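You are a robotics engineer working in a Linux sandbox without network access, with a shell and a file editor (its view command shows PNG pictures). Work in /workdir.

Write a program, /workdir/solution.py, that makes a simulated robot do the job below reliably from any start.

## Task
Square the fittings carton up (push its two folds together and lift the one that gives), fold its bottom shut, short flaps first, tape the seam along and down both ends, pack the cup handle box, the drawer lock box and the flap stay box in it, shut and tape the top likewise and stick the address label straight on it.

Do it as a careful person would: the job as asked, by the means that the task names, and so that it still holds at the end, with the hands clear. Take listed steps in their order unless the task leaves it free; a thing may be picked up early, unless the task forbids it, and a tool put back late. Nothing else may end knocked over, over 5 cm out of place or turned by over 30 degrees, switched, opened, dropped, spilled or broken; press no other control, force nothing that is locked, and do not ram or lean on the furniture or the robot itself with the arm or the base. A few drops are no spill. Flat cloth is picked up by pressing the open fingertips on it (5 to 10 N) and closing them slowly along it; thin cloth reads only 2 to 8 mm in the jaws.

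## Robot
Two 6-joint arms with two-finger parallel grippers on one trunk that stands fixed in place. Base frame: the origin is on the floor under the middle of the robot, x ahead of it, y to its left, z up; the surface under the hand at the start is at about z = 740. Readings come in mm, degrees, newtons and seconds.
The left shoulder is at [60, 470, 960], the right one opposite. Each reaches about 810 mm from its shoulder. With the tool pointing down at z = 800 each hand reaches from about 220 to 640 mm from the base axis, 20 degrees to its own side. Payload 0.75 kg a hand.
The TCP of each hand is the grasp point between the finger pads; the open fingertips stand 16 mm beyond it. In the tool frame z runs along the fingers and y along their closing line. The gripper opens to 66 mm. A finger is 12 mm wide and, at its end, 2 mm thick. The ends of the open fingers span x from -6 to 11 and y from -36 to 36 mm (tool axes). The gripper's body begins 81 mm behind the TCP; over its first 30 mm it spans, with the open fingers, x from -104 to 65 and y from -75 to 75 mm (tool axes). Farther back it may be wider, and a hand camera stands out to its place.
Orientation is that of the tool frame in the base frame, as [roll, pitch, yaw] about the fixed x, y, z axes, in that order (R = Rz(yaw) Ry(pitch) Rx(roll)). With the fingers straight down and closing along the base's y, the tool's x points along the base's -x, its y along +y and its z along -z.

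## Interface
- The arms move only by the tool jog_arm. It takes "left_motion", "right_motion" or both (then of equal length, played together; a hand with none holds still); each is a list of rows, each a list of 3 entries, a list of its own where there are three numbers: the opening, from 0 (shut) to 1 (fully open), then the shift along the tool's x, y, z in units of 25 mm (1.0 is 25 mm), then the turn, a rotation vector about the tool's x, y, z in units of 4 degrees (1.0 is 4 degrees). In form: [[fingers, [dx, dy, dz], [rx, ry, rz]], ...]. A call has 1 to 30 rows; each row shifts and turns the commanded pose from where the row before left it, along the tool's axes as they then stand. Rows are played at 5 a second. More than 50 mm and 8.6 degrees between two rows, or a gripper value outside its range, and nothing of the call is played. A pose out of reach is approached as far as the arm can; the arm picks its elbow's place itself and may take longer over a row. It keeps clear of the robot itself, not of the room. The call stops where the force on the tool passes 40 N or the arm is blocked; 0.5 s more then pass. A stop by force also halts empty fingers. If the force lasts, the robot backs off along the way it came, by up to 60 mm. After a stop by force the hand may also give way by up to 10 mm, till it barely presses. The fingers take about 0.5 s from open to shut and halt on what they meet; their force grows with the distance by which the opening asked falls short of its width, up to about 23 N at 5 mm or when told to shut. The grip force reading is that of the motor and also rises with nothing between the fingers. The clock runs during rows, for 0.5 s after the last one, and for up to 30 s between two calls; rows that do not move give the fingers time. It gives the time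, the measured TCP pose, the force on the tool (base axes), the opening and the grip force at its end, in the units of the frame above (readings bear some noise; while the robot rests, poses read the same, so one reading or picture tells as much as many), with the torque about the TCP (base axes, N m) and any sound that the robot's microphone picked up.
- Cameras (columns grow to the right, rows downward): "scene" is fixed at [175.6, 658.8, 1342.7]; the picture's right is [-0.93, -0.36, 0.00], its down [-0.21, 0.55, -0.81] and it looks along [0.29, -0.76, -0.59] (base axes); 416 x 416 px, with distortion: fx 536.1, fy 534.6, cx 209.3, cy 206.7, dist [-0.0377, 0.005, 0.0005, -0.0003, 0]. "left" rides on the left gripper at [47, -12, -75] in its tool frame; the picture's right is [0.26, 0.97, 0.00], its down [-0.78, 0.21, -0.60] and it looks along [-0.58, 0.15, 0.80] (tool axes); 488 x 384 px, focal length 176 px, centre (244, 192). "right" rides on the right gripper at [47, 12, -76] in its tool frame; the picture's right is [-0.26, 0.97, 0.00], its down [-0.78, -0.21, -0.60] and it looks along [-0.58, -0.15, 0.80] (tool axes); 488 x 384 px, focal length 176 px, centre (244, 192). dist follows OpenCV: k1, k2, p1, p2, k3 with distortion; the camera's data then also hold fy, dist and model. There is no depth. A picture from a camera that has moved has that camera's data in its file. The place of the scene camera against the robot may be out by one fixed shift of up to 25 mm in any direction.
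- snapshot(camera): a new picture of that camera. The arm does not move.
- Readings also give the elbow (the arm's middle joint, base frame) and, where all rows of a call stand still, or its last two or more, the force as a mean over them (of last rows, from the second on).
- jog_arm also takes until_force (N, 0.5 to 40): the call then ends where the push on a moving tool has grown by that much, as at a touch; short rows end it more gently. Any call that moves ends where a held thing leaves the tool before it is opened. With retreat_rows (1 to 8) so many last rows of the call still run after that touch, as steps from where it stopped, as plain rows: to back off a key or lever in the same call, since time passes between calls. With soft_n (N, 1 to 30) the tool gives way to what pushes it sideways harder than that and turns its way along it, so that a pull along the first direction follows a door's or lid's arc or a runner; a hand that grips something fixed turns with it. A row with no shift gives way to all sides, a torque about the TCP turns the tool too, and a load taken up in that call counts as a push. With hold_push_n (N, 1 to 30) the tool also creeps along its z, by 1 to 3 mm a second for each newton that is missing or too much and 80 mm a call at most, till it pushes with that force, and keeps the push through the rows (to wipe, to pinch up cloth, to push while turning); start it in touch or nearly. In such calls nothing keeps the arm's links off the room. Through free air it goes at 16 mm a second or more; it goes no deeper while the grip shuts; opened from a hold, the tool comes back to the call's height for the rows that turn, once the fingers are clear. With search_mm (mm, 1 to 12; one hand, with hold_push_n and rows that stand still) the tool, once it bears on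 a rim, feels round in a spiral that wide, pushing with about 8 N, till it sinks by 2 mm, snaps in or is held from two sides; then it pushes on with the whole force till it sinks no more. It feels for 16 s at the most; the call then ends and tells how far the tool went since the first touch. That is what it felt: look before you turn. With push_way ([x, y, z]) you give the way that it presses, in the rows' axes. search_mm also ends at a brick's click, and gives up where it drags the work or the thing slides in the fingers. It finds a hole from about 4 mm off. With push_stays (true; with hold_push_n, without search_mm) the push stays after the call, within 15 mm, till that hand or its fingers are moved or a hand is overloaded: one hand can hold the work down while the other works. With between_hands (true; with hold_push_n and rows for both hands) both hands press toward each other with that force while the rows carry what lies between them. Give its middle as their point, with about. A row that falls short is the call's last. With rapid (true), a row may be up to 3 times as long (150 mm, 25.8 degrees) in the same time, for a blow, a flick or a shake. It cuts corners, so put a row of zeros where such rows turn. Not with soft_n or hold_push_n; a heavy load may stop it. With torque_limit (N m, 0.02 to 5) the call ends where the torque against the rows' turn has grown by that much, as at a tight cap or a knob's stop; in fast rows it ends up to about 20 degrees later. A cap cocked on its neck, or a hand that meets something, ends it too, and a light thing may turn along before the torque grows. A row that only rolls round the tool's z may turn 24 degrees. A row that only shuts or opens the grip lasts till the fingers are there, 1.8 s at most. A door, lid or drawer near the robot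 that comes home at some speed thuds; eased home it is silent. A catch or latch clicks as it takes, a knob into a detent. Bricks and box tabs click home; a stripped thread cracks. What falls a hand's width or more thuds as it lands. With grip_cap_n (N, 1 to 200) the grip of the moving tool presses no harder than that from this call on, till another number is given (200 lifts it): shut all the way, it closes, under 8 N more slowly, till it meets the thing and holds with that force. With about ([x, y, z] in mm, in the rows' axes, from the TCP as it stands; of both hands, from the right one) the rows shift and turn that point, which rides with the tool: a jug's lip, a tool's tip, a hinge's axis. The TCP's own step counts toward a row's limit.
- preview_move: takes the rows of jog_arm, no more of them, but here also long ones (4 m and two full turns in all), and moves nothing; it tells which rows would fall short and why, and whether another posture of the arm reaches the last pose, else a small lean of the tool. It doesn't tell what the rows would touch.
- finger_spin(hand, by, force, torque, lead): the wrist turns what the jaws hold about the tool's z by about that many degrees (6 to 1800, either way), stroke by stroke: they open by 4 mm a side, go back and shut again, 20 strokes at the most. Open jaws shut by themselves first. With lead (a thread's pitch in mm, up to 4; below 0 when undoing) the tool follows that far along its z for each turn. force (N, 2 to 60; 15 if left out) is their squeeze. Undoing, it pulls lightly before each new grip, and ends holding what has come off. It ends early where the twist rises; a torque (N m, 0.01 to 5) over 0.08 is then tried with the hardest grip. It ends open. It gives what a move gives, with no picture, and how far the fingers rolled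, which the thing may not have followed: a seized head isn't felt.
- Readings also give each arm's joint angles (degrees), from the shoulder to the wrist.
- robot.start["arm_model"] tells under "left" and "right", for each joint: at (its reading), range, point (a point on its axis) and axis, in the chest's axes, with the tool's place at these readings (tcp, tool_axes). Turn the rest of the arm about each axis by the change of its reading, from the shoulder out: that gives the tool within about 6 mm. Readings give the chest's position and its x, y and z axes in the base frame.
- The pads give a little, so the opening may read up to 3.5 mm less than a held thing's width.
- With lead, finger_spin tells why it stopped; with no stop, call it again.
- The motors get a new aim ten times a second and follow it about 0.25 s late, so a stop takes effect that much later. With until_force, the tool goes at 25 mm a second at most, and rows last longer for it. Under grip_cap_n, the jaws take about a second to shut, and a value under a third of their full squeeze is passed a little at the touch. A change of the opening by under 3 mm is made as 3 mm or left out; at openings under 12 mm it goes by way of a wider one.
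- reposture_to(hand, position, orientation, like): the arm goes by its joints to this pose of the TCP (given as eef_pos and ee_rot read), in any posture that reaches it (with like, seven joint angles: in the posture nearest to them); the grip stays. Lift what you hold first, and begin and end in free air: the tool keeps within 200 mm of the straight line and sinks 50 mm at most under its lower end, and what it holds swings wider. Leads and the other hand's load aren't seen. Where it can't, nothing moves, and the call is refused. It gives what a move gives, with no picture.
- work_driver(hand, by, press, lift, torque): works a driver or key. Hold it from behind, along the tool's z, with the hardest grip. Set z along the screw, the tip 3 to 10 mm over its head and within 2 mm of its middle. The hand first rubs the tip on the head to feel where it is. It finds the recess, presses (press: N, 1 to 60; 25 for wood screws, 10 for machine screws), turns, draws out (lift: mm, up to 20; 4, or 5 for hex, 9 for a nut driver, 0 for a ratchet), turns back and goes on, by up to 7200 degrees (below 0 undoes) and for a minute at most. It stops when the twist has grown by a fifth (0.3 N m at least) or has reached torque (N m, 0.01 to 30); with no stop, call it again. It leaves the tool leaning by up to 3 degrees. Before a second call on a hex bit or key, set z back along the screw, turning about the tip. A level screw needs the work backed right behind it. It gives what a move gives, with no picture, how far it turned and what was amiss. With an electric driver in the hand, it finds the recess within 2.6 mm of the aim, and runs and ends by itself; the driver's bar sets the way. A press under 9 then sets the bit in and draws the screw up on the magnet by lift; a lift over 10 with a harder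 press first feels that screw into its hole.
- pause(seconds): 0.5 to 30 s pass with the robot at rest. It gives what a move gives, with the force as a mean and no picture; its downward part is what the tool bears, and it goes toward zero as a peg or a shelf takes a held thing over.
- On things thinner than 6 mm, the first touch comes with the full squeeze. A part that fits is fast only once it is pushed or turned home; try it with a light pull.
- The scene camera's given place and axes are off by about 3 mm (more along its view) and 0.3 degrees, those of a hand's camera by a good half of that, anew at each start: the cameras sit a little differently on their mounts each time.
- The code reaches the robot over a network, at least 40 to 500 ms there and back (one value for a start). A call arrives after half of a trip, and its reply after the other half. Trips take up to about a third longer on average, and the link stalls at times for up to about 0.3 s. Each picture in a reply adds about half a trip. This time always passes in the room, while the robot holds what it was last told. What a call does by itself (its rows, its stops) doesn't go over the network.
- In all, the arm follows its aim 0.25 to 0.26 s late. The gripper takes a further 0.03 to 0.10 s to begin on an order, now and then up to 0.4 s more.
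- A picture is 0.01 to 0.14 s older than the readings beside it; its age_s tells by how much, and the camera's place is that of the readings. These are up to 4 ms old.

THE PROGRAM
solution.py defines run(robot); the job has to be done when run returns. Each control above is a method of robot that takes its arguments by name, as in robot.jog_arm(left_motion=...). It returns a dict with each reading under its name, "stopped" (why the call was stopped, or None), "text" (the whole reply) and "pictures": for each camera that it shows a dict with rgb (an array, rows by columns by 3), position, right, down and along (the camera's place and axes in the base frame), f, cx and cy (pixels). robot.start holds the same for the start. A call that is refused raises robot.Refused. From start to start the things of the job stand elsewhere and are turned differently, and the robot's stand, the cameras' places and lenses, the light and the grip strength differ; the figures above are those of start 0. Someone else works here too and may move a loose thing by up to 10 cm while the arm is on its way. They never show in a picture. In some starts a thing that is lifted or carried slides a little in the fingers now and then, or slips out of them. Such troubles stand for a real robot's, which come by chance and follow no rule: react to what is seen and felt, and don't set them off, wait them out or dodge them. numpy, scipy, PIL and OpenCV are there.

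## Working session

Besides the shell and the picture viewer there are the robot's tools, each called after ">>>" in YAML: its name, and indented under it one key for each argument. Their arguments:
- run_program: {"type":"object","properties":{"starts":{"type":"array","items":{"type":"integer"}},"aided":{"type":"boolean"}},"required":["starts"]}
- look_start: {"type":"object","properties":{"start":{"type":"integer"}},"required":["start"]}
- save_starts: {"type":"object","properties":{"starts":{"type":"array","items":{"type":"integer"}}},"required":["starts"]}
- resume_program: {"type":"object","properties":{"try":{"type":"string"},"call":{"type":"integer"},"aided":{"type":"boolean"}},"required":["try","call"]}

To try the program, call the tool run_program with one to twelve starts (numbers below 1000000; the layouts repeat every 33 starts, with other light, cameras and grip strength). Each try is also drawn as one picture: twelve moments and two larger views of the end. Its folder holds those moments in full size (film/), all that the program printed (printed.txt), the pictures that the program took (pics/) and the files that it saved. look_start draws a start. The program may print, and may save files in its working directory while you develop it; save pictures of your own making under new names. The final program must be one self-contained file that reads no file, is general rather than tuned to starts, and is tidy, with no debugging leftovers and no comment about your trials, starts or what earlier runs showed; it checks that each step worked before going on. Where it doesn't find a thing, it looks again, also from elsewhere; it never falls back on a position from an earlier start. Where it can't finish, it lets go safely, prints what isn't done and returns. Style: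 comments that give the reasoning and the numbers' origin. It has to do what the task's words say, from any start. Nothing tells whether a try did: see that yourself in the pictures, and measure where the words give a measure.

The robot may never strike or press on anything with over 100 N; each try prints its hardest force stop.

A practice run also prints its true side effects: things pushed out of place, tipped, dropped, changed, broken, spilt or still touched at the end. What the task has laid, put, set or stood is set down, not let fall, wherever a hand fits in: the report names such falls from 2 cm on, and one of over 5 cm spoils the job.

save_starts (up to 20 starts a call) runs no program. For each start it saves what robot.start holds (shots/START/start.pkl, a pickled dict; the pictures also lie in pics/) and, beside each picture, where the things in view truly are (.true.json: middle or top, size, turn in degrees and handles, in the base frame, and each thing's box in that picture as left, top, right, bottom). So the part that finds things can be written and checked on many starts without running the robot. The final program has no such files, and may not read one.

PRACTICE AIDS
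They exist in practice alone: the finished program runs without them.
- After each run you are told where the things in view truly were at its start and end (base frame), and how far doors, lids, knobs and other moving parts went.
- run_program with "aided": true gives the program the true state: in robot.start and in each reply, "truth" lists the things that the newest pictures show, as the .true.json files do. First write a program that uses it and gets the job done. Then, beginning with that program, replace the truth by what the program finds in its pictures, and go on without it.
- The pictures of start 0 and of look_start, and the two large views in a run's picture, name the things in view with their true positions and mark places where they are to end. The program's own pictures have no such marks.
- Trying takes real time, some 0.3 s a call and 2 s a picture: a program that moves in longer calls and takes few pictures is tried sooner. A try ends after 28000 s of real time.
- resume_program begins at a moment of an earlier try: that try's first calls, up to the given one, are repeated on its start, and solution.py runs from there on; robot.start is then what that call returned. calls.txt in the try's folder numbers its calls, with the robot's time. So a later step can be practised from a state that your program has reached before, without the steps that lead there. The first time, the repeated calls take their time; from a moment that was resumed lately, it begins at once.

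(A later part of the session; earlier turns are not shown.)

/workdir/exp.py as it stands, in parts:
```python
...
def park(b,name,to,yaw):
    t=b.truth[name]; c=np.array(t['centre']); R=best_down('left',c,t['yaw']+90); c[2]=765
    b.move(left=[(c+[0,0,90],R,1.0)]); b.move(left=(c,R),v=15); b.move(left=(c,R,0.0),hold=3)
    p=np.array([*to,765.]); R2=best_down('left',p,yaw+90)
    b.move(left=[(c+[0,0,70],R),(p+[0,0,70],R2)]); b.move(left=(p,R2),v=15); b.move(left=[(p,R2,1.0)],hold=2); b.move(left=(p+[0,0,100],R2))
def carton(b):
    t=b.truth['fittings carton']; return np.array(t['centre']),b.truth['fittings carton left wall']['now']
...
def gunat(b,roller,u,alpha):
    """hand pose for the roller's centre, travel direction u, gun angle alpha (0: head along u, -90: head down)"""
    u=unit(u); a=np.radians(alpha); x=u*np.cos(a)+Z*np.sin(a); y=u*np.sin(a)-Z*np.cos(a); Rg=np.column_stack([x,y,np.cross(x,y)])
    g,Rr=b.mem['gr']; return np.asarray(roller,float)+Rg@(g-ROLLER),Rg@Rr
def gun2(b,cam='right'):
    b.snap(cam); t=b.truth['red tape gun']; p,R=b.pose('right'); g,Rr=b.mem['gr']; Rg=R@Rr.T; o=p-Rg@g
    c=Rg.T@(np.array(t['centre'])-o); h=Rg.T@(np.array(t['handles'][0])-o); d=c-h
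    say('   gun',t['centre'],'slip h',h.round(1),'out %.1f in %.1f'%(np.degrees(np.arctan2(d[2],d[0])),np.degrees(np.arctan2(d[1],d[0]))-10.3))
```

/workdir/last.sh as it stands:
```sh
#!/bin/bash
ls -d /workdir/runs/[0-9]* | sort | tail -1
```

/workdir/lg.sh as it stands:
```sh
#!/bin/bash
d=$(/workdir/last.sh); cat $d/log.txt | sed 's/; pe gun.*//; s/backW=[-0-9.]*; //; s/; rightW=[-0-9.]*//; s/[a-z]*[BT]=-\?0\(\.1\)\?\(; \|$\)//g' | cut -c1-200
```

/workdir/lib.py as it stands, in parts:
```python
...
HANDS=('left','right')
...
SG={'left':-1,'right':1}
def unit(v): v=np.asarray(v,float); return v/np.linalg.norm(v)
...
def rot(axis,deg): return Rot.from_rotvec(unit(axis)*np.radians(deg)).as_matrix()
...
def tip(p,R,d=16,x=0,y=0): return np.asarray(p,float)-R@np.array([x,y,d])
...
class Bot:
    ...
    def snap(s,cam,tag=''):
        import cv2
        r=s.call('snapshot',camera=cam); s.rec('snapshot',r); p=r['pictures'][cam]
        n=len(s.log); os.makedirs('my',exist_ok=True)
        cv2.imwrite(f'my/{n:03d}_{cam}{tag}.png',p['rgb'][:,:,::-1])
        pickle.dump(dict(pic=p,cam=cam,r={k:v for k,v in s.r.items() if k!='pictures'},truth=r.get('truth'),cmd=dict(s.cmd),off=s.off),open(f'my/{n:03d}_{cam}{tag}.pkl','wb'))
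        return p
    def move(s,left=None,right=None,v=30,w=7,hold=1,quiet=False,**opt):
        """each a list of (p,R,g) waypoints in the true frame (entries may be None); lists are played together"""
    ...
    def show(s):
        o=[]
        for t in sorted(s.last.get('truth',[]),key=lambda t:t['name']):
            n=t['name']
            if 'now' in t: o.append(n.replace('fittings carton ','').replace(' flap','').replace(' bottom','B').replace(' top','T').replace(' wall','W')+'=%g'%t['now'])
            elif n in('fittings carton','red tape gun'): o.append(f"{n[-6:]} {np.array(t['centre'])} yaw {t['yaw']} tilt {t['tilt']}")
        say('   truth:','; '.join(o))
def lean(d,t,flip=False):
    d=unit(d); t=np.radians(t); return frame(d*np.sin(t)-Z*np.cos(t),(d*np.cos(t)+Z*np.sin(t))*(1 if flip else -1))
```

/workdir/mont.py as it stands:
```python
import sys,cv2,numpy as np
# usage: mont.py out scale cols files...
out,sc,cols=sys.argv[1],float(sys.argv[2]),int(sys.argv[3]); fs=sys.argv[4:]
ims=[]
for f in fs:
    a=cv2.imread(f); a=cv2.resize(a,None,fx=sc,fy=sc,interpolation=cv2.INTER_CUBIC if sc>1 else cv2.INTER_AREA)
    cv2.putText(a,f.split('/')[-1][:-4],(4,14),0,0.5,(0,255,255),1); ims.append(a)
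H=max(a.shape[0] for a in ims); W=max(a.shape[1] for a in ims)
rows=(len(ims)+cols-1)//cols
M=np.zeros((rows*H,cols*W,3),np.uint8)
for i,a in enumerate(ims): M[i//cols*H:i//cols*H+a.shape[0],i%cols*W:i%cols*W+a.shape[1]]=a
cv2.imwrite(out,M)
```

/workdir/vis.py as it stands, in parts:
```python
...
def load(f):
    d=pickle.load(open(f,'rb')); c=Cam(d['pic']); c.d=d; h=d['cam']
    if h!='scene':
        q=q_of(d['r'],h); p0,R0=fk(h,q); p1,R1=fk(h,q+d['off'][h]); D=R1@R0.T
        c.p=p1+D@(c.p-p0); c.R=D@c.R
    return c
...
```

View /workdir/tmp/a.png

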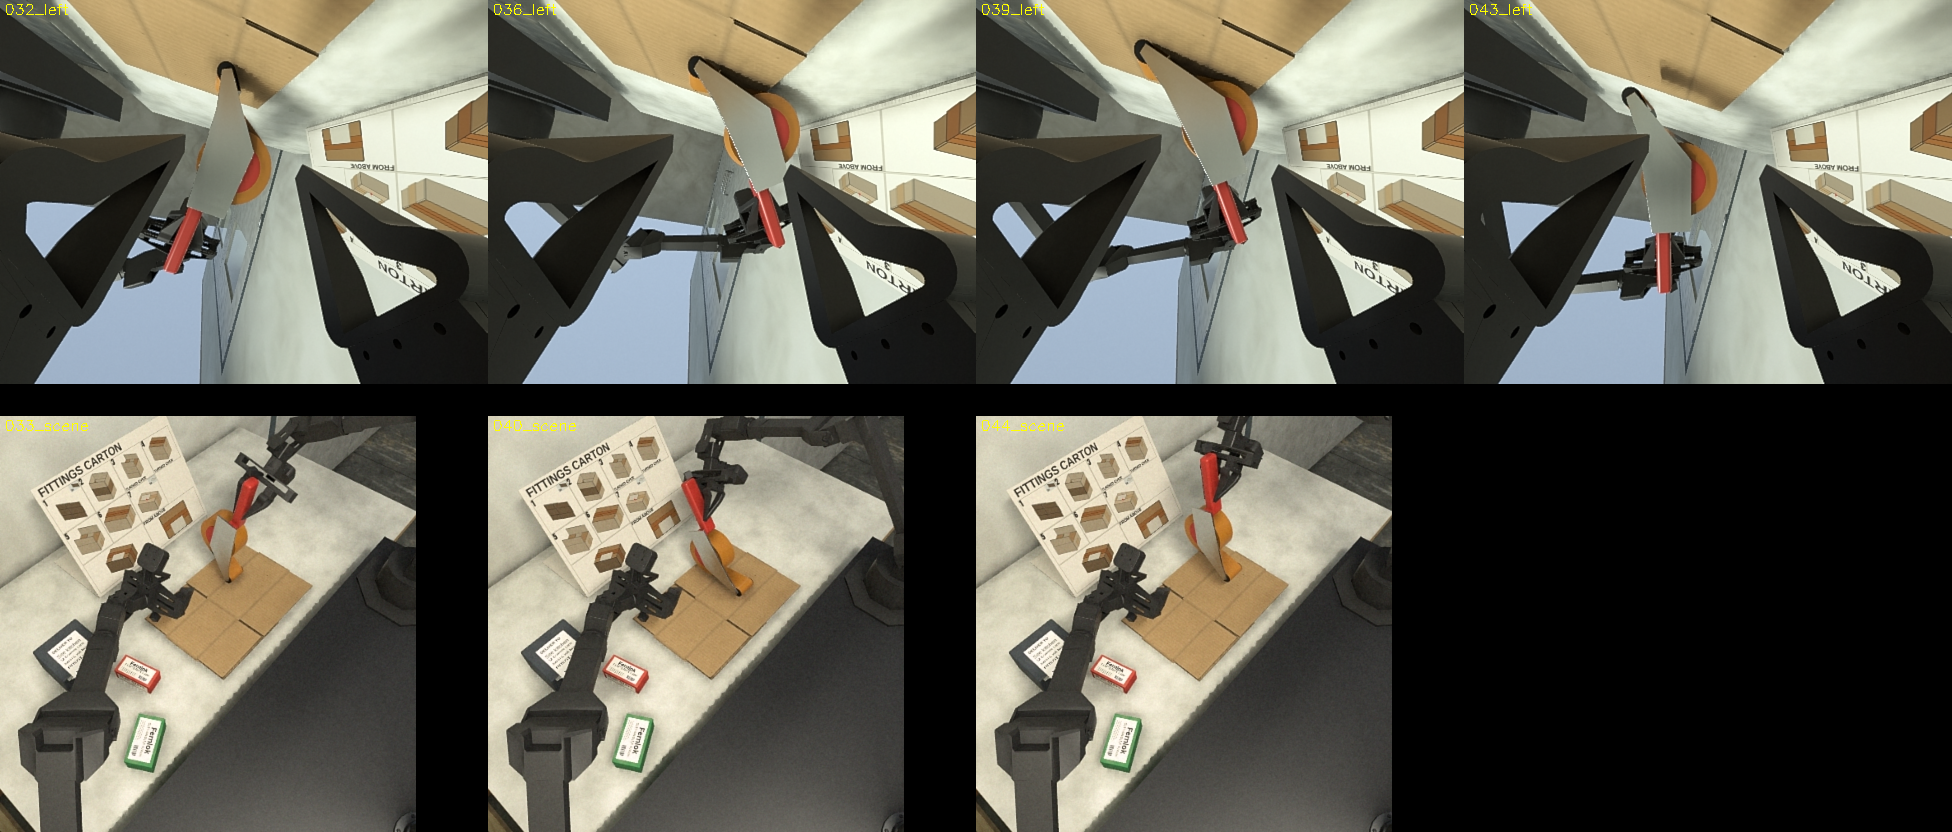

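```bash
cd /workdir; cat > solution.py <<'EOF'
import sys; sys.path.insert(0,'/workdir')
from exp import *
def run(robot):
    b=Bot(robot,'015',20)
    u=-X
    b.move(left=([400,60,900],lean(unit([0.1,-1,0]),62)))
    b.move(right=gunat(b,[470,-300,790],u,-100))
    b.move(right=gunat(b,[400,-120,790],u,-100))
    b.move(right=gunat(b,[400,-120,740],u,-100),v=4,hold=3); gun2(b)
    b.move(right=gunat(b,[350,-120,740],u,-100),v=6,hold=3); gun2(b)
    b.snap('left'); b.snap('scene')
    b.move(right=gunat(b,[420,-120,740],u,-100),v=6,hold=3); gun2(b)
    b.snap('left'); b.snap('scene')
    b.move(right=gunat(b,[420,-120,740],u,-135),v=6,w=3,hold=3); gun2(b)
    b.move(right=gunat(b,[370,-120,740],u,-135),v=6,hold=3); gun2(b)
    b.move(right=gunat(b,[370,-120,800],u,-110),v=6,hold=3); gun2(b)
    b.snap('left'); b.snap('scene')
EOF
python3 dry.py 27 015 20 2>&1 | tail -3
```

```text
dry lines 15
```

>>> resume_program:
  try: "runs/015_start27"
  call: 20
  aided: true

```text
start 27: the program ran to its end; ended at 54 s after 21 calls; force stops 0; side effects: carton gun is still touched; picture: runs/018_start27/film.png
truly, at the start (base frame, mm): fittings carton middle [380.0, -155.0, 742.0], turned -90.0 degrees; cup handle box middle [277.0, 168.0, 761.0], turned 119.0 degrees; fittings carton inside top [335.0, -155.0, 818.0], turned -90.0 degrees; drawer lock box middle [398.0, 225.0, 760.0], turned -78.0 degrees; flap stay box middle [404.0, 70.0, 757.0], turned -167.0 degrees; address label middle [505.0, 140.0, 815.0], turned -90.0 degrees; fittings carton back wall middle [380.0, -305.0, 751.0], turned to 178.0 degrees (shut 90.0, open 0.0); fittings carton back bottom flap middle [291.0, -305.0, 751.0], turned to 0.0 degrees (shut 90.0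, open 0.0); fittings carton left wall middle [380.0, -120.0, 748.0], turned to 2.0 degrees (shut 90.0, open 0.0); fittings carton front bottom flap middle [291.0, -155.0, 742.0], turned to 0.0 degrees (shut 90.0, open 0.0); fittings carton left bottom flap middle [295.0, -120.0, 748.0], turned to 0.0 degrees (shut 90.0, open 0.0); fittings carton back top flap middle [469.0, -305.0, 751.0], turned to 0.0 degrees (shut 90.0, open 0.0); fittings carton front top flap middle [469.0, -155.0, 742.0], turned to 0.0 degrees (shut 90.0, open 0.0); fittings carton left top flap middle [465.0, -120.0, 748.0], turned to 0.0 degrees (shut 90.0, open 0.0); label feeder middle [531.0, 140.0, 777.0], turned -90.0 degrees; leaflet middle [739.0, -230.0, 873.0], turned -90.0 degrees
truly, at the end (base frame, mm): fittings carton middle [380.0, -155.0, 742.0], turned -90.0 degrees; cup handle box middle [277.0, 168.0, 761.0], turned 119.0 degrees; fittings carton inside top [335.0, -155.0, 818.0], turned -90.0 degrees; drawer lock box middle [398.0, 225.0, 760.0], turned -78.0 degrees; flap stay box middle [404.0, 70.0, 757.0], turned -167.0 degrees; address label middle [505.0, 140.0, 815.0], turned -90.0 degrees; red tape gun middle [351.0, -119.0, 905.0], turned 9.0 degrees; fittings carton left bottom flap middle [295.0, -120.0, 748.0], turned to 0.0 degrees (shut 90.0, open 0.0); label feeder middle [531.0, 140.0, 777.0], turned -90.0 degrees; fittings carton front bottom flap middle [291.0, -155.0, 742.0], turned to 0.0 degrees (shut 90.0, open 0.0); fittings carton left wall middle [380.0, -120.0, 748.0], turned to 2.0 degrees (shut 90.0, open 0.0); fittings carton left top flap middle [465.0, -120.0, 748.0], turned to 0.0 degrees (shut 90.0, open 0.0); fittings carton back bottom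 flap middle [291.0, -305.0, 751.0], turned to 0.0 degrees (shut 90.0, open 0.0); fittings carton front top flap middle [469.0, -155.0, 742.0], turned to 0.1 degrees (shut 90.0, open 0.0); fittings carton back wall middle [380.0, -305.0, 751.0], turned to 178.0 degrees (shut 90.0, open 0.0); fittings carton back top flap middle [469.0, -305.0, 751.0], turned to 0.0 degrees (shut 90.0, open 0.0)
truly, parts that move: fittings carton back wall turns from 90 (shut) to 0 (open) degrees: 178 at the start, 178 to 178 on the way, 178 at the end; fittings carton back bottom flap turns from 90 (shut) to 0 (open) degrees: 0 at the start, 0 to 0 on the way, 0 at the end; fittings carton left wall turns from 90 (shut) to 0 (open) degrees: 2 at the start, 2 to 2 on the way, 2 at the end; fittings carton front bottom flap turns from 90 (shut) to 0 (open) degrees: 0 at the start, 0 to 0 on the way, 0 at the end; fittings carton left bottom flap turns from 90 (shut) to 0 (open) degrees: 0 at the start, 0 to 0 on the way, 0 at the end; fittings carton back top flap turns from 90 (shut) to 0 (open) degrees: 0 at the start, 0 to 0 on the way, 0 at the end; fittings carton front top flap turns from 90 (shut) to 0 (open) degrees: 0 at the start, 0 to 0.1 on the way, 0.1 at the end; fittings carton left top flap turns from 90 (shut) to 0 (open) degrees: 0 at the start, 0 to 0 on the way, 0 at the end
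```

```bash
cd /workdir; d=$(./last.sh); cat $d/log.txt; python3 mont.py tmp/a.png 1 3 $d/my/*left.png $d/my/*scene.png 
```

```text
#21 t=32.7 l [400.  60. 900.] err [ 0.9 -0.7 -0. ] a0.4 F [ 3. -2. -1.] o 65.9
#22 t=33.6 r [ 465. -304. 1004.] err [-1.9 -1.2  2.8] a1.6 F [ 1.  1. -6.] o 21.8
#23 t=35.8 r [ 395. -124. 1004.] err [-3.7 -1.7  6.3] a1.4 F [-3. -3. -6.] o 21.8
#24 t=39.6 r [ 395. -124.  954.] err [-1.9  1.3 17.2] a1.0 F [ 1. -0.  7.] o 21.8
   gun [421.0, -117.0, 910.0] slip h [-3.5  1.3  4.9] out -3.5 in -0.7
#26 t=42.6 r [ 345. -124.  954.] err [ 2.  -0.9 17. ] a0.9 F [3. 2. 3.] o 21.8
   gun [376.0, -120.0, 910.0] slip h [-4.7  2.1  5.7] out -3.6 in -1.1
#30 t=46.5 r [ 415. -124.  954.] err [-3.3  2.9 17.1] a1.7 F [-3. -1.  4.] o 21.8
   gun [439.0, -115.0, 909.0] slip h [-3.6  1.5  4.3] out -3.3 in -1.0
   {'right hand out of reach, approached as far as the arm can': "row 17 (row 17: the arm can't take that pose from this posture; short by 5.0 mm and 1.0 degrees)"}
#34 t=50.9 r [ 294. -124.  912.] err [29.1  1.7 32.3] a8.1 F [0. 2. 5.] o 21.8
   gun [377.0, -116.0, 904.0] slip h [-3.3  0.2  6.1] out -3.7 in 0.9
   {'right hand out of reach, approached as far as the arm can': 'row 6 (row 6: joint 4 at its end (1 is at the shoulder); short by 7.0 mm and 1.0 degrees)'}
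#36 t=53.0 r [ 244. -124.  912.] err [55.8 -1.3 36.6] a8.5 F [2. 2. 2.] o 21.8
   gun [350.0, -118.0, 905.0] slip h [-2.1 -4.2  5.1] out -4.1 in 1.0
   {'right hand out of reach, approached as far as the arm can': "row 1 (row 1: the arm can't take that pose from this posture; short by 8.0 mm and 1.0 degrees)"}
#38 t=53.9 r [ 328. -124. 1010.] err [-27.1  -1.7 -60. ] a16.6 F [2. 0. 1.] o 21.8
   gun [351.0, -119.0, 905.0] slip h [-2.9 -4.8  4.7] out -3.6 in 0.7
```

View /workdir/tmp/a.png

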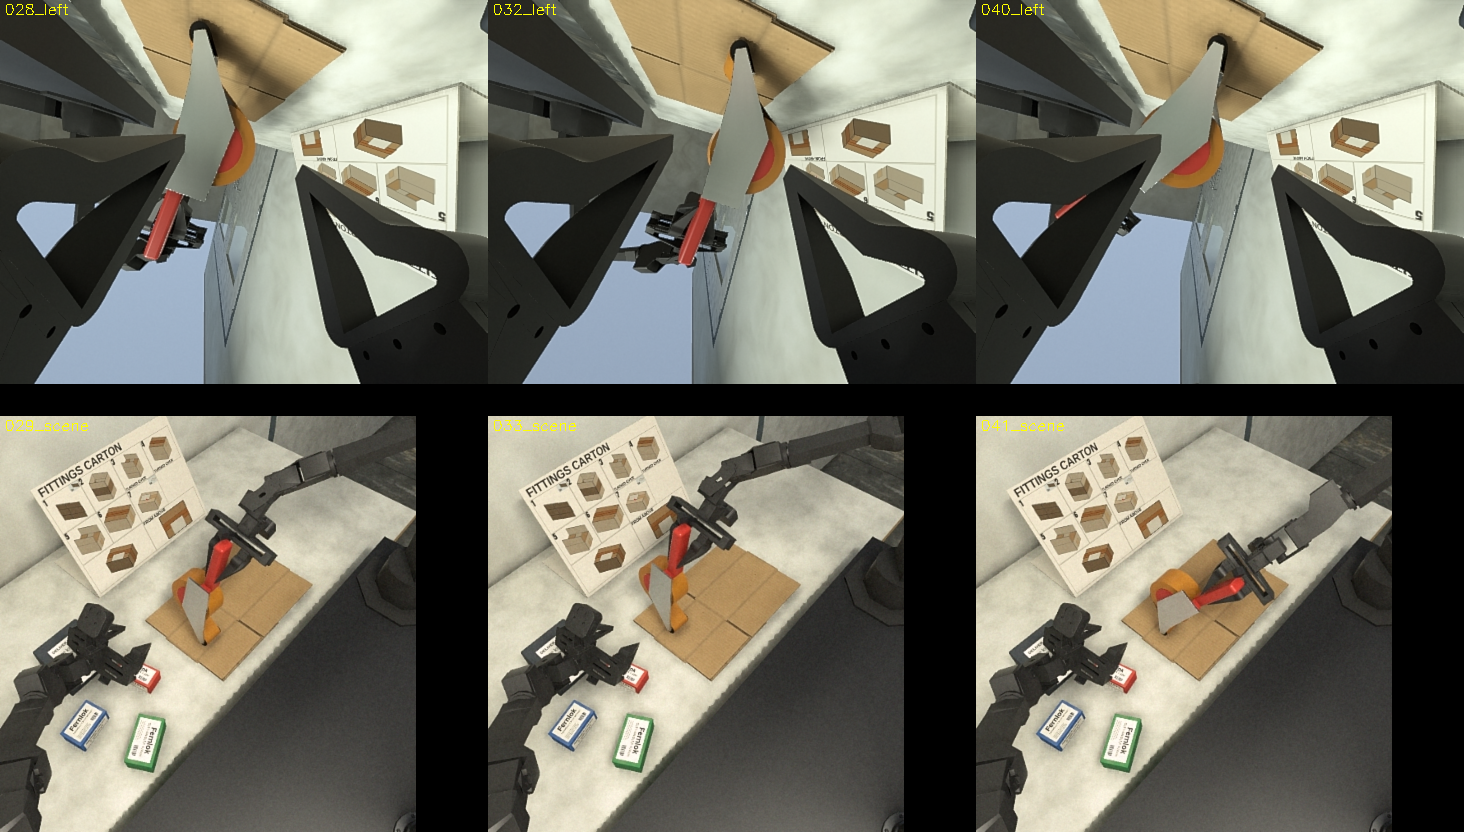

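```bash
cd /workdir
cat > tmp/maps.py <<'EOF'
import json,glob,cv2,numpy as np,pickle
S=0.26
def px(x,y): return (int((450-y)*S),int((860-x)*S))
tiles=[]; ALL={}
for s in range(33):
    T={}
    for k in (s,s+33):
        for f in glob.glob(f'/workdir/shots/{k}/pics/*.true.json'):
            for t in json.load(open(f))['things']: T.setdefault(t['name'],t)
    ALL[s]=T
    im=np.full((int(730*S),int(1160*S),3),255,np.uint8)
    def rect(c,sz,yaw,col):
        a=np.radians(yaw); u=np.array([np.cos(a),np.sin(a)]); v=np.array([-u[1],u[0]])
        P=[np.array(c[:2])+u*i*sz[0]/2+v*j*sz[1]/2 for i,j in((1,1),(1,-1),(-1,-1),(-1,1))]
        cv2.fillPoly(im,[np.array([px(*p) for p in P])],col)
    if 'fittings carton' in T:
        t=T['fittings carton']; a=np.radians(t['yaw']); u=np.array([np.cos(a),np.sin(a)])
        c=np.array(t['centre'][:2])+u*75; rect(c,(370,254),t['yaw'],(120,170,210)); cv2.circle(im,px(*(c-u*185)),3,(0,0,0),-1)
        b=T.get('fittings carton front bottom flap') or T.get('fittings carton left bottom flap') or T.get('fittings carton back bottom flap')
        if b: cv2.circle(im,px(*b['centre'][:2]),3,(255,0,0),-1)
    for n,col in(('cup handle box',(0,160,0)),('drawer lock box',(220,60,0)),('flap stay box',(0,0,220)),('label feeder',(60,60,60)),('address label',(220,220,220)),('red tape gun',(0,120,255)),('leaflet',(200,200,160))):
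        if n in T: rect(T[n]['centre'],T[n]['size'],T[n]['yaw'],col)
    for x in(200,400,600): cv2.line(im,px(x,450),px(x,-710),(200,200,200),1)
    for y in(200,0,-200,-400): cv2.line(im,px(130,y),px(860,y),(200,200,200) if y else (120,120,120),1)
    cv2.putText(im,str(s),(2,14),0,0.5,(0,0,0),1); cv2.rectangle(im,(0,0),(im.shape[1]-1,im.shape[0]-1),(0,0,0),1); tiles.append(im)
tiles+=[tiles[0]*0]*2
cv2.imwrite('/workdir/tmp/a.png',np.vstack([np.hstack(tiles[i:i+5]) for i in range(0,35,5)]))
pickle.dump(ALL,open('/workdir/tmp/layouts.pkl','wb'))
EOF
python3 tmp/maps.py
```

```text
(no output)
```

View /workdir/tmp/a.png

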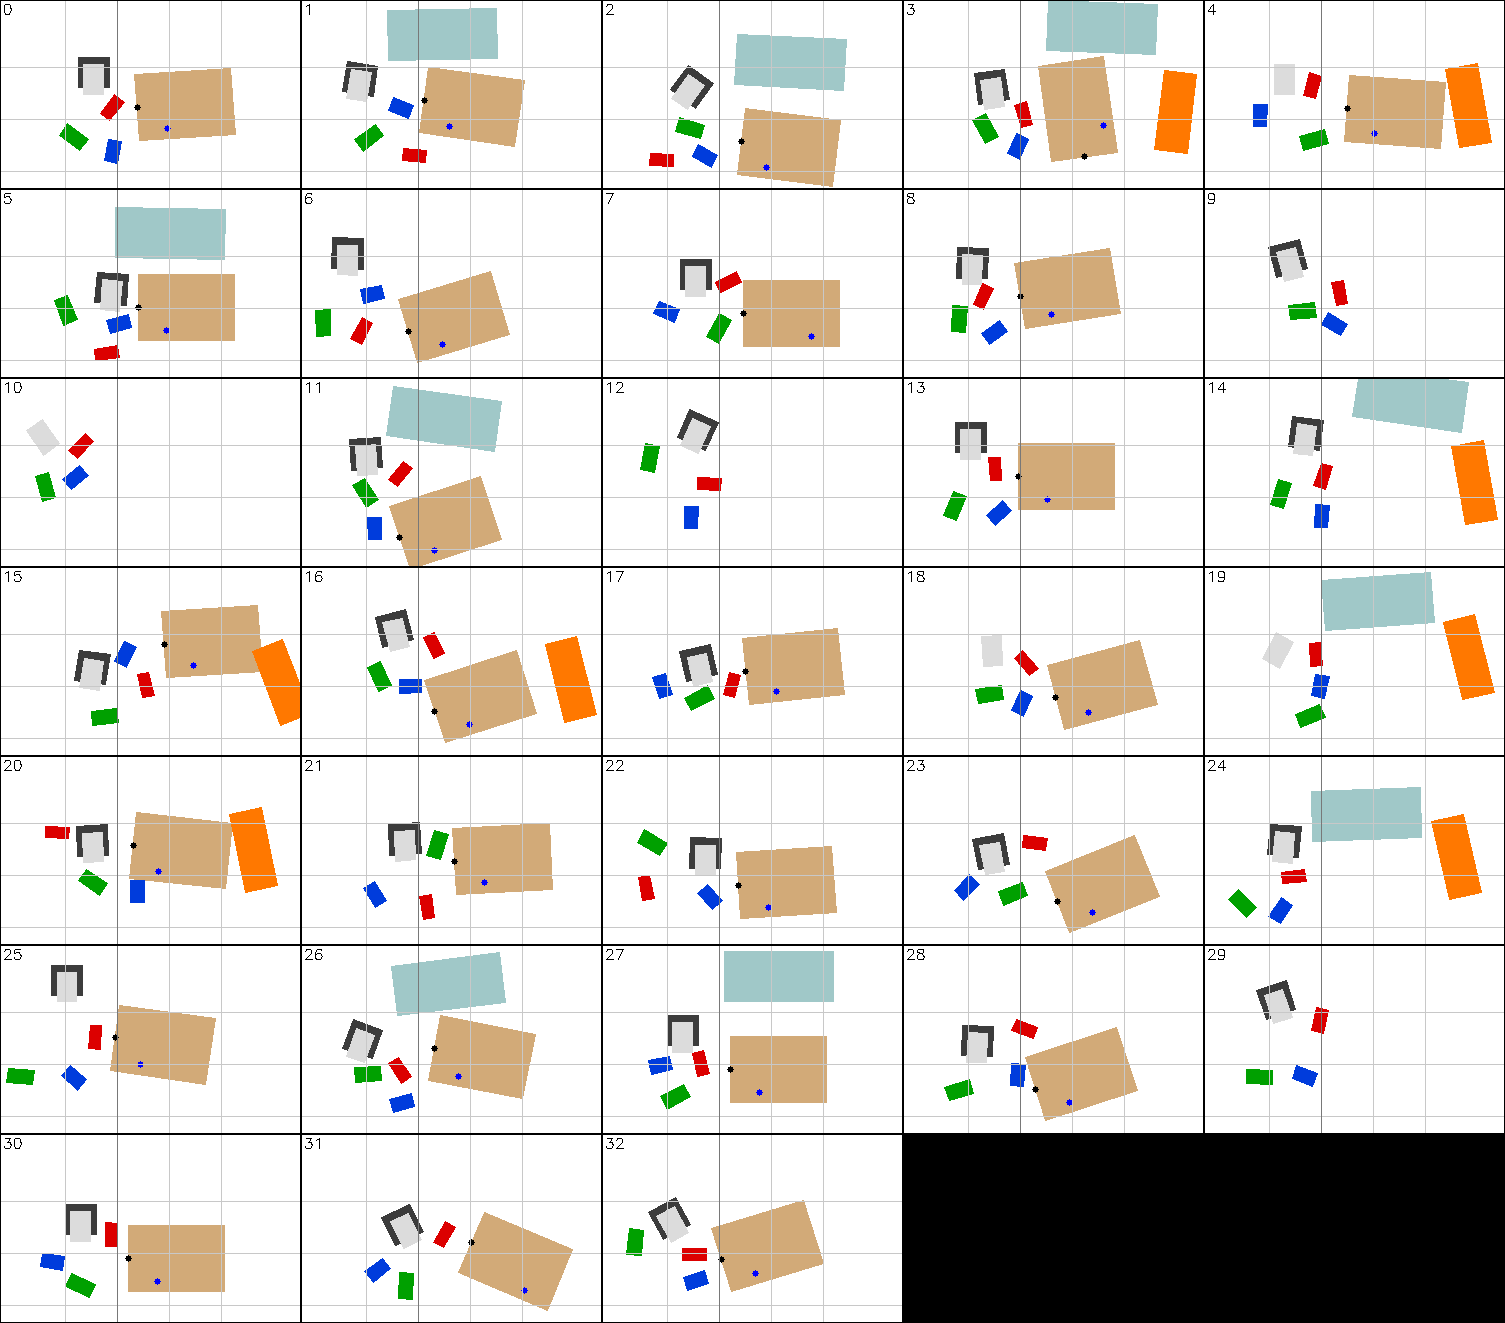

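```bash
cd /workdir; cat runs/008_start27/solution.py; echo ------; cat runs/011_start27/solution.py; echo; cat runs/011_start27/log.txt | sed 's/; pe gun.*//; s/backW=[-0-9.]*; //; s/; rightW=[-0-9.]*//; s/[a-z]*[BT]=-\?0\(\.1\)\?\(; \|$\)//g' | cut -c1-170 | head -50
```

```text
import sys; sys.path.insert(0,'/workdir')
from exp import *
def run(robot):
    b=Bot(robot)
    park(b,'flap stay box',(340,330),0)
    park(b,'drawer lock box',(450,320),0)
    RL=lean(-Y,48); RR=lean(Y,40)
    A=np.array([380,-43,746.]); B=np.array([380,-417,745.])
    b.move(left=(tip(A+[0,10,120],RL),RL),right=(tip(B+[0,-15,120],RR),RR))
    b.move(left=(tip(A+[0,12,0],RL),RL),right=(tip(B+[0,-15,0],RR),RR),v=15,hold=0)
    b.move(left=(tip(A+[0,-10,0],RL),RL),right=(tip(B+[0,10,0],RR),RR),v=5,hold=1); b.show()
    def at(th,r=152,c=np.array([380,-265,743])): t=np.radians(th); return c+np.array([0,-r*np.cos(t),r*np.sin(t)])
    for th,dy in ((10,20),(20,20),(30,20),(40,15),(50,5),(70,0),(85,0),(97,0)):
        b.move(right=(tip(at(th,150)+Y*dy,RR),RR),v=8,hold=0); b.show()
    b.snap('scene')
    for th in (85,70,55,40):
        b.move(right=(tip(at(th,150),RR),RR),v=8,hold=0); b.show()
    b.move(left=(tip(A+[0,30,60],RL),RL),right=(tip(at(40,190),RR),RR)); b.show()
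    b.pause(10); b.snap('scene'); b.show()
------
import sys; sys.path.insert(0,'/workdir')
from exp import *
def run(robot):
    b=Bot(robot,'010',40)
    PR=lambda y,z,t:(tip([388,y,z],lean(Y,t)),lean(Y,t))
    b.move(right=PR(-410,920,70),v=10,hold=3); b.show()
    b.pause(10); b.show()
    for top in (145,160):
        c,th=carton(b)
        def P(th,dz=0): t=np.radians(th); return PR(c[1]-40-150*np.cos(t),747+150*np.sin(t)+dz+2,25)
        b.move(right=[P(th,40)]); b.move(right=[P(th,-3)],v=8); b.show()
        b.move(right=[P(a,-3) for a in np.linspace(th,top,10)],v=10); b.show()
        b.move(right=[P(a,4) for a in np.linspace(top,90,10)]+[P(90,40)],v=12,hold=3); b.show()
    b.snap('scene')

#41 t=78.6 r [ 388. -425.  925.] err [1.  2.2 0.8] a0.6 F [ 0.  0. -2.] o 65.9
   truth: carton [ 390. -345.  742.] yaw -93.0 tilt 0; frontT=0.5; leftW=85; 
   truth: carton [ 390. -345.  742.] yaw -93.0 tilt 0; frontT=0.5; leftW=85; 
#43 t=91.3 r [ 388. -405.  953.] err [-0.   0.2 -0.2] a0.7 F [ 1.  1. -2.] o 65.9
#44 t=93.3 r [ 388. -405.  910.] err [0.6 3.2 6.4] a1.2 F [-5. -1. 15.] o 65.9
   truth: carton [ 390. -345.  742.] yaw -93.0 tilt 0; frontT=0.5; leftW=85.9; 
  STOP stopped in row 20 (right hand): the force on the tool passed its limit at 40 N (the readings are from after the stop); the commanded pose is now the measured one
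   {'stops so far': '1, the hardest at 40 N'}
#45 t=97.9 r [ 398. -275.  872.] err [0. 0. 0.] a0.0 F [-1. -1.  5.] o 65.9
   truth: carton [ 394. -333.  742.] yaw -94.0 tilt 0; frontT=0.5; leftW=135; 
   {'stops so far': '1, the hardest at 40 N'}
#46 t=103.7 r [ 388. -392.  954.] err [-1.3  0.  -0.8] a0.6 F [ 0.  0. -2.] o 65.9
   truth: carton [ 386. -341.  742.] yaw -93.0 tilt 0; frontT=0.5; leftW=89.7; 
   {'stops so far': '1, the hardest at 40 N'}
#47 t=104.7 r [ 388. -389.  953.] err [-0.6 -1.4  0.5] a0.4 F [-0.  0. -1.] o 65.9
   {'stops so far': '1, the hardest at 40 N'}
#48 t=106.6 r [ 388. -389.  910.] err [0.7 3.8 6.2] a0.8 F [-3. -0. 14.] o 65.9
   truth: carton [ 386. -341.  742.] yaw -93.0 tilt 0; frontB=0.5; frontT=0.5; leftW=91.6; 
  STOP stopped in row 24 (right hand): the force on the tool passed its limit at 45 N (the readings are from after the stop); the commanded pose is now the measured one
   {'stops so far': '2, the hardest at 45 N'}
#49 t=111.9 r [ 402. -266.  873.] err [0. 0. 0.] a0.0 F [2. 2. 4.] o 65.9
   truth: carton [ 394. -322.  742.] yaw -95.0 tilt 0; frontB=0.5; frontT=0.5; leftW=135; 
  STOP stopped in row 4 (right hand): the force on the tool passed its limit at 48 N (the readings are from after the stop); the commanded pose is now the measured one
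   {'stops so far': '3, the hardest at 48 N'}
#50 t=113.2 r [ 405. -262.  873.] err [0. 0. 0.] a0.0 F [1. 1. 5.] o 65.5
   truth: carton [ 397. -317.  742.] yaw -95.0 tilt 0; frontB=0.5; frontT=0.5; leftW=135; 
```

```bash
cd /workdir; cat >> exp.py <<'EOF'
def square(b,x,yA):
    RL=lean(-Y,48); RR=lean(Y,40)
    A=np.array([x,yA+2,746.]); B=np.array([x,yA-372,745.]); C=np.array([x,yA-220,743.])
    b.move(left=(tip(A+[0,10,120],RL),RL),right=(tip(B+[0,-15,120],RR),RR),quiet=True)
    b.move(left=(tip(A+[0,12,0],RL),RL),right=(tip(B+[0,-15,0],RR),RR),v=15,hold=0,quiet=True)
    b.move(left=(tip(A+[0,-10,0],RL),RL),right=(tip(B+[0,10,0],RR),RR),v=5,hold=1,quiet=True)
    def at(th,r=150): t=np.radians(th); return C+np.array([0,-r*np.cos(t),r*np.sin(t)])
    b.move(right=[(tip(at(th)+Y*dy,RR),RR) for th,dy in ((10,20),(20,20),(30,20),(40,15),(50,5),(70,0),(85,0),(97,0))],v=8); b.show()
    b.move(right=[(tip(at(th),RR),RR) for th in (85,70,55,40)]+[(tip(at(40,190),RR),RR)],v=12); b.show()
    return A
def overbend(b,x,A):
    PR=lambda y,z,t:(tip([x,y,z],lean(Y,t)),lean(Y,t))
    c,th=carton(b)
    def P(th,dz=0,dy=0): t=np.radians(th); return PR(c[1]-60-150*np.cos(t)+dy,747+150*np.sin(t)+dz+2,25)
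    b.move(right=[(b.aim['right'][0]+Z*60,None),P(th,30)],quiet=True); b.move(right=[P(th,-3)],v=8); b.show()
    b.move(right=[P(a,-4,5) for a in np.linspace(th,88,6)],v=8); b.show()
    RL=b.aim['left'][1]; b.move(left=[(tip(A+[0,70,20],RL),RL),(tip(A+[0,140,140],RL),RL)]); b.show()
    b.move(right=[P(a,-4) for a in np.linspace(88,136,8)],v=8); b.show()
    b.move(right=[P(a,4) for a in np.linspace(134,90,8)]+[P(90,40)],v=12,hold=3); b.show()
def clamp_pose(h,c,ang,lam,gap):
    s=-SG[h]; Q=rot(Y,ang); R=Q@lean(-s*Y,90-lam); return tip(np.asarray(c,float)+Y*s*gap,R),R
EOF
cat > solution.py <<'EOF'
import sys; sys.path.insert(0,'/workdir')
from exp import *
def run(robot):
    b=Bot(robot)
    park(b,'flap stay box',(340,350),0)
    park(b,'drawer lock box',(450,350),0)
    park(b,'cup handle box',(250,400),90)
    A=square(b,380,-45)
    b.snap('scene')
    overbend(b,380,A)
    b.snap('scene')
    c,th=carton(b); c=c+Z*75
    both=lambda L,**k: b.move(**{h:[clamp_pose(h,*a) for a in L] for h in HANDS},**k)
    both([(c+Z*120,0,30,160)]); both([(c,0,15,135)],v=15); both([(c,0,15,102)],v=5,hold=2); b.show()
    both([(c+Z*90,0,15,102)],v=12); b.show()
    S=np.array([340,-150,867.])
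    both([(S+Z*40,a,15,102) for a in range(0,91,15)],v=12,w=4); b.show()
    both([(S,90,15,102)],v=6); b.show()
    both([(S,90,15,145)],v=8); b.show(); b.snap('scene')
    both([(S+Z*100,60,15,170),(S+Z*200,0,50,170)]); b.snap('scene'); b.show()
EOF
python3 dry.py 27 2>&1 | tail -5
```

```text
dry lines 49
```

>>> run_program:
  starts: [27]
  aided: true

```text
start 27: the program ran to its end; ended at 109 s after 46 calls; force stops 0; side effects: none; picture: runs/019_start27/film.png
truly, at the start (base frame, mm): fittings carton middle [380.0, -155.0, 742.0], turned -90.0 degrees; cup handle box middle [277.0, 168.0, 761.0], turned 119.0 degrees; fittings carton inside top [335.0, -155.0, 818.0], turned -90.0 degrees; drawer lock box middle [398.0, 225.0, 760.0], turned -78.0 degrees; flap stay box middle [404.0, 70.0, 757.0], turned -167.0 degrees; address label middle [505.0, 140.0, 815.0], turned -90.0 degrees; fittings carton back wall middle [380.0, -305.0, 751.0], turned to 178.0 degrees (shut 90.0, open 0.0); fittings carton back bottom flap middle [291.0, -305.0, 751.0], turned to 0.0 degrees (shut 90.0, open 0.0); fittings carton left wall middle [380.0, -120.0, 748.0], turned to 2.0 degrees (shut 90.0, open 0.0); fittings carton front bottom flap middle [291.0, -155.0, 742.0], turned to 0.0 degrees (shut 90.0, open 0.0); fittings carton left bottom flap middle [295.0, -120.0, 748.0], turned to 0.0 degrees (shut 90.0, open 0.0); fittings carton back top flap middle [469.0, -305.0, 751.0], turned to 0.0 degrees (shut 90.0, open 0.0); fittings carton front top flap middle [469.0, -155.0, 742.0], turned to 0.0 degrees (shut 90.0, open 0.0); fittings carton left top flap middle [465.0, -120.0, 748.0], turned to 0.0 degrees (shut 90.0, open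 0.0); label feeder middle [531.0, 140.0, 777.0], turned -90.0 degrees; leaflet middle [739.0, -230.0, 873.0], turned -90.0 degrees
truly, at the end (base frame, mm): fittings carton middle [414.0, -107.0, 742.0], turned -93.0 degrees; cup handle box middle [252.0, 399.0, 761.0], turned 90.0 degrees; fittings carton inside top [369.0, -104.0, 819.0], turned -93.0 degrees; drawer lock box middle [449.0, 347.0, 760.0], turned 1.0 degrees; flap stay box middle [331.0, 44.0, 757.0], turned -168.0 degrees; address label middle [498.0, 155.0, 815.0], turned -99.0 degrees; fittings carton back bottom flap middle [317.0, -252.0, 751.0], turned to 0.4 degrees (shut 90.0, open 0.0); fittings carton back wall middle [406.0, -256.0, 751.0], turned to 178.0 degrees (shut 90.0, open 0.0); label feeder middle [523.0, 151.0, 777.0], turned -99.0 degrees; fittings carton back top flap middle [494.0, -261.0, 751.0], turned to -0.6 degrees (shut 90.0, open 0.0); fittings carton left wall middle [416.0, -72.0, 748.0], turned to 2.0 degrees (shut 90.0, open 0.0); fittings carton left bottom flap middle [331.0, -67.0, 748.0], turned to 0.2 degrees (shut 90.0, open 0.0); red tape gun middle [404.0, -566.0, 769.0], turned 10.0 degrees; fittings carton left top flap middle [500.0, -76.0, 748.0], turned to 0.1 degrees (shut 90.0, open 0.0); fittings carton front bottom flap middle [325.0, -102.0, 742.0], turned to -0.0 degrees (shut 90.0, open 0.0); fittings carton front top flap middle [502.0, -111.0, 742.0], turned to 0.3 degrees (shut 90.0, open 0.0)
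truly, parts that move: fittings carton back wall turns from 90 (shut) to 0 (open) degrees: 178 at the start, 178 to 178 on the way, 178 at the end; fittings carton back bottom flap turns from 90 (shut) to 0 (open) degrees: 0 at the start, 0 to 0.5 on the way, 0.4 at the end; fittings carton left wall turns from 90 (shut) to 0 (open) degrees: 2 at the start, 2 to 2 on the way, 2 at the end; fittings carton front bottom flap turns from 90 (shut) to 0 (open) degrees: 0 at the start, -0.2 to 0 on the way, -0 at the end; fittings carton left bottom flap turns from 90 (shut) to 0 (open) degrees: 0 at the start, 0 to 0.2 on the way, 0.2 at the end; fittings carton back top flap turns from 90 (shut) to 0 (open) degrees: 0 at the start, -0.6 to 0 on the way, -0.6 at the end; fittings carton front top flap turns from 90 (shut) to 0 (open) degrees: 0 at the start, 0 to 0.3 on the way, 0.3 at the end; fittings carton left top flap turns from 90 (shut) to 0 (open) degrees: 0 at the start, 0 to 0.1 on the way, 0.1 at the end
```

```bash
cd /workdir; d=$(./last.sh); ./lg.sh | tail -n +22; python3 mont.py tmp/a.png 1 4 $d/my/*scene.png 
```

```text
  STOP stopped in row 24 (right hand): the arm was blocked (hand on something outside); the commanded pose is now the measured one
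   {'stops so far': 1}
#25 t=56.8 r [ 397. -394.  890.] err [0. 0. 0.] a0.0 F [-0. -1. -0.] o 65.9
   truth: carton [ 384. -140.  780.] yaw -92.0 tilt 20; leftW=2
  STOP stopped in row 11 (right hand): the arm was blocked (hand on something outside); the commanded pose is now the measured one
   {'stops so far': 2}
#26 t=59.5 r [ 403. -351.  906.] err [0. 0. 0.] a0.0 F [0. 1. 1.] o 65.9
   truth: carton [ 413. -108.  745.] yaw -92.0 tilt 2; leftW=2
   {'stops so far': 2}
   {'stops so far': 2}
#29 t=63.7 r [ 380. -326.  766.] err [-0.  -2.   1.8] a0.6 F [-2. -2. 11.] o 65.5
   truth: carton [ 412. -109.  746.] yaw -92.0 tilt 2; backB=0.4; backT=-0.6; frontT=0.3; leftB=0.2; leftW=2
   {'stops so far': 2}
   {'stops so far': 2}
#31 t=71.2 r [ 380. -176.  909.] err [ 0.3 -2.9 -2.4] a0.7 F [-3. -2.  0.] o 65.9
   truth: carton [ 414. -107.  742.] yaw -93.0 tilt 0; backB=0.4; backT=-0.6; frontT=0.3; leftB=0.2; leftW=2
   {'stops so far': 2}
#32 t=73.6 l [380. 109. 897.] err [32.7 31.8 14.8] a5.1 F [ 2. -2. -1.] o 65.5
   truth: carton [ 414. -107.  742.] yaw -93.0 tilt 0; backB=0.4; backT=-0.6; frontT=0.3; leftB=0.2; leftW=2
   {'stops so far': 2}
#33 t=78.8 r [380. -68. 864.] err [ 1.5 -4.6 -3.3] a0.8 F [-2. -2.  1.] o 65.9
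   truth: carton [ 414. -107.  742.] yaw -93.0 tilt 0; backB=0.4; backT=-0.6; frontT=0.3; leftB=0.2; leftW=2
   {'stops so far': 2}
#34 t=83.7 r [ 380. -176.  954.] err [ 0.9 -3.5 -4.4] a0.8 F [ 0.  0. -2.] o 65.9
   truth: carton [ 414. -107.  742.] yaw -93.0 tilt 0; backB=0.4; backT=-0.6; frontT=0.3; leftB=0.2; leftW=2
   {'stops so far': 2}
#36 t=85.6 l [414.  67. 945.] err [35.6 35.9 16.1] a5.0 F [-3.  2.  0.] o 65.5 | r [ 414. -281.  945.] err [-0.2 -1.2 -1.1] a0.7 F [1. 1. 1.] o 65.9
   {'stops so far': 2}
#37 t=88.1 l [414.  43. 821.] err [37.7 31.3 20.8] a5.5 F [-4.  4.  4.] o 65.5 | r [ 414. -257.  821.] err [ 1.3 -1.8 -0.2] a0.6 F [-2. -0.  1.] o 65.9
   {'stops so far': 2}
#38 t=90.5 l [414.  10. 821.] err [38.6 33.7 14.7] a5.4 F [-7.  6.  2.] o 65.5 | r [ 414. -224.  821.] err [ 1.4 -1.3 -0.8] a0.3 F [-3. -1.  2.] o 65.9
   truth: carton [ 414. -107.  742.] yaw -93.0 tilt 0; backB=0.4; backT=-0.6; frontT=0.3; leftB=0.2; leftW=2
   {'stops so far': 2}
#39 t=92.9 l [414.  10. 911.] err [39.4 33.6 17.7] a4.9 F [ 2. -3. -2.] o 65.5 | r [ 414. -224.  911.] err [ 0.  -1.3 -3.4] a0.7 F [ 3.  0. -2.] o 65.9
   truth: carton [ 414. -107.  742.] yaw -93.0 tilt 0; backB=0.4; backT=-0.6; frontT=0.3; leftB=0.2; leftW=2
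   {'stops so far': 2}
   {'stops so far': 2}
#41 t=100.7 l [344. -33. 907.] err [45.  28.  19.6] a5.1 F [-3.  2.  1.] o 65.5 | r [ 344. -267.  907.] err [ 1.9 -1.2  0.5] a0.4 F [-2.  0.  1.] o 65.9
   truth: carton [ 414. -107.  742.] yaw -93.0 tilt 0; backB=0.4; backT=-0.6; frontT=0.3; leftB=0.2; leftW=2
   {'stops so far': 2}
#42 t=102.9 l [344. -33. 867.] err [46.8 27.8 20.3] a5.4 F [-2.  2.  2.] o 65.5 | r [ 344. -267.  867.] err [ 2.  -1.1  0.5] a0.7 F [-1. -0.  2.] o 65.9
   truth: carton [ 414. -107.  742.] yaw -93.0 tilt 0; backB=0.4; backT=-0.6; frontT=0.3; leftB=0.2; leftW=2
   {'stops so far': 2}
#43 t=104.8 l [344.  10. 867.] err [41.2 26.4 18.5] a4.9 F [ 3. -2. -3.] o 65.5 | r [ 344. -310.  867.] err [ 0.3 -0.5  0.1] a0.3 F [-2.  0.  2.] o 65.9
   truth: carton [ 414. -107.  742.] yaw -93.0 tilt 0; backB=0.4; backT=-0.6; frontT=0.3; leftB=0.2; leftW=2
   {'stops so far': 2}
#45 t=108.7 l [ 340.   30. 1079.] err [40.8 33.  17.1] a5.1 F [ 0.  1. -2.] o 65.5 | r [ 340. -330. 1079.] err [ 0.3 -2.2 -2.1] a0.7 F [ 0.  1. -2.] o 65.9
   truth: carton [ 414. -107.  742.] yaw -93.0 tilt 0; backB=0.4; backT=-0.6; frontT=0.3; leftB=0.2; leftW=2
```

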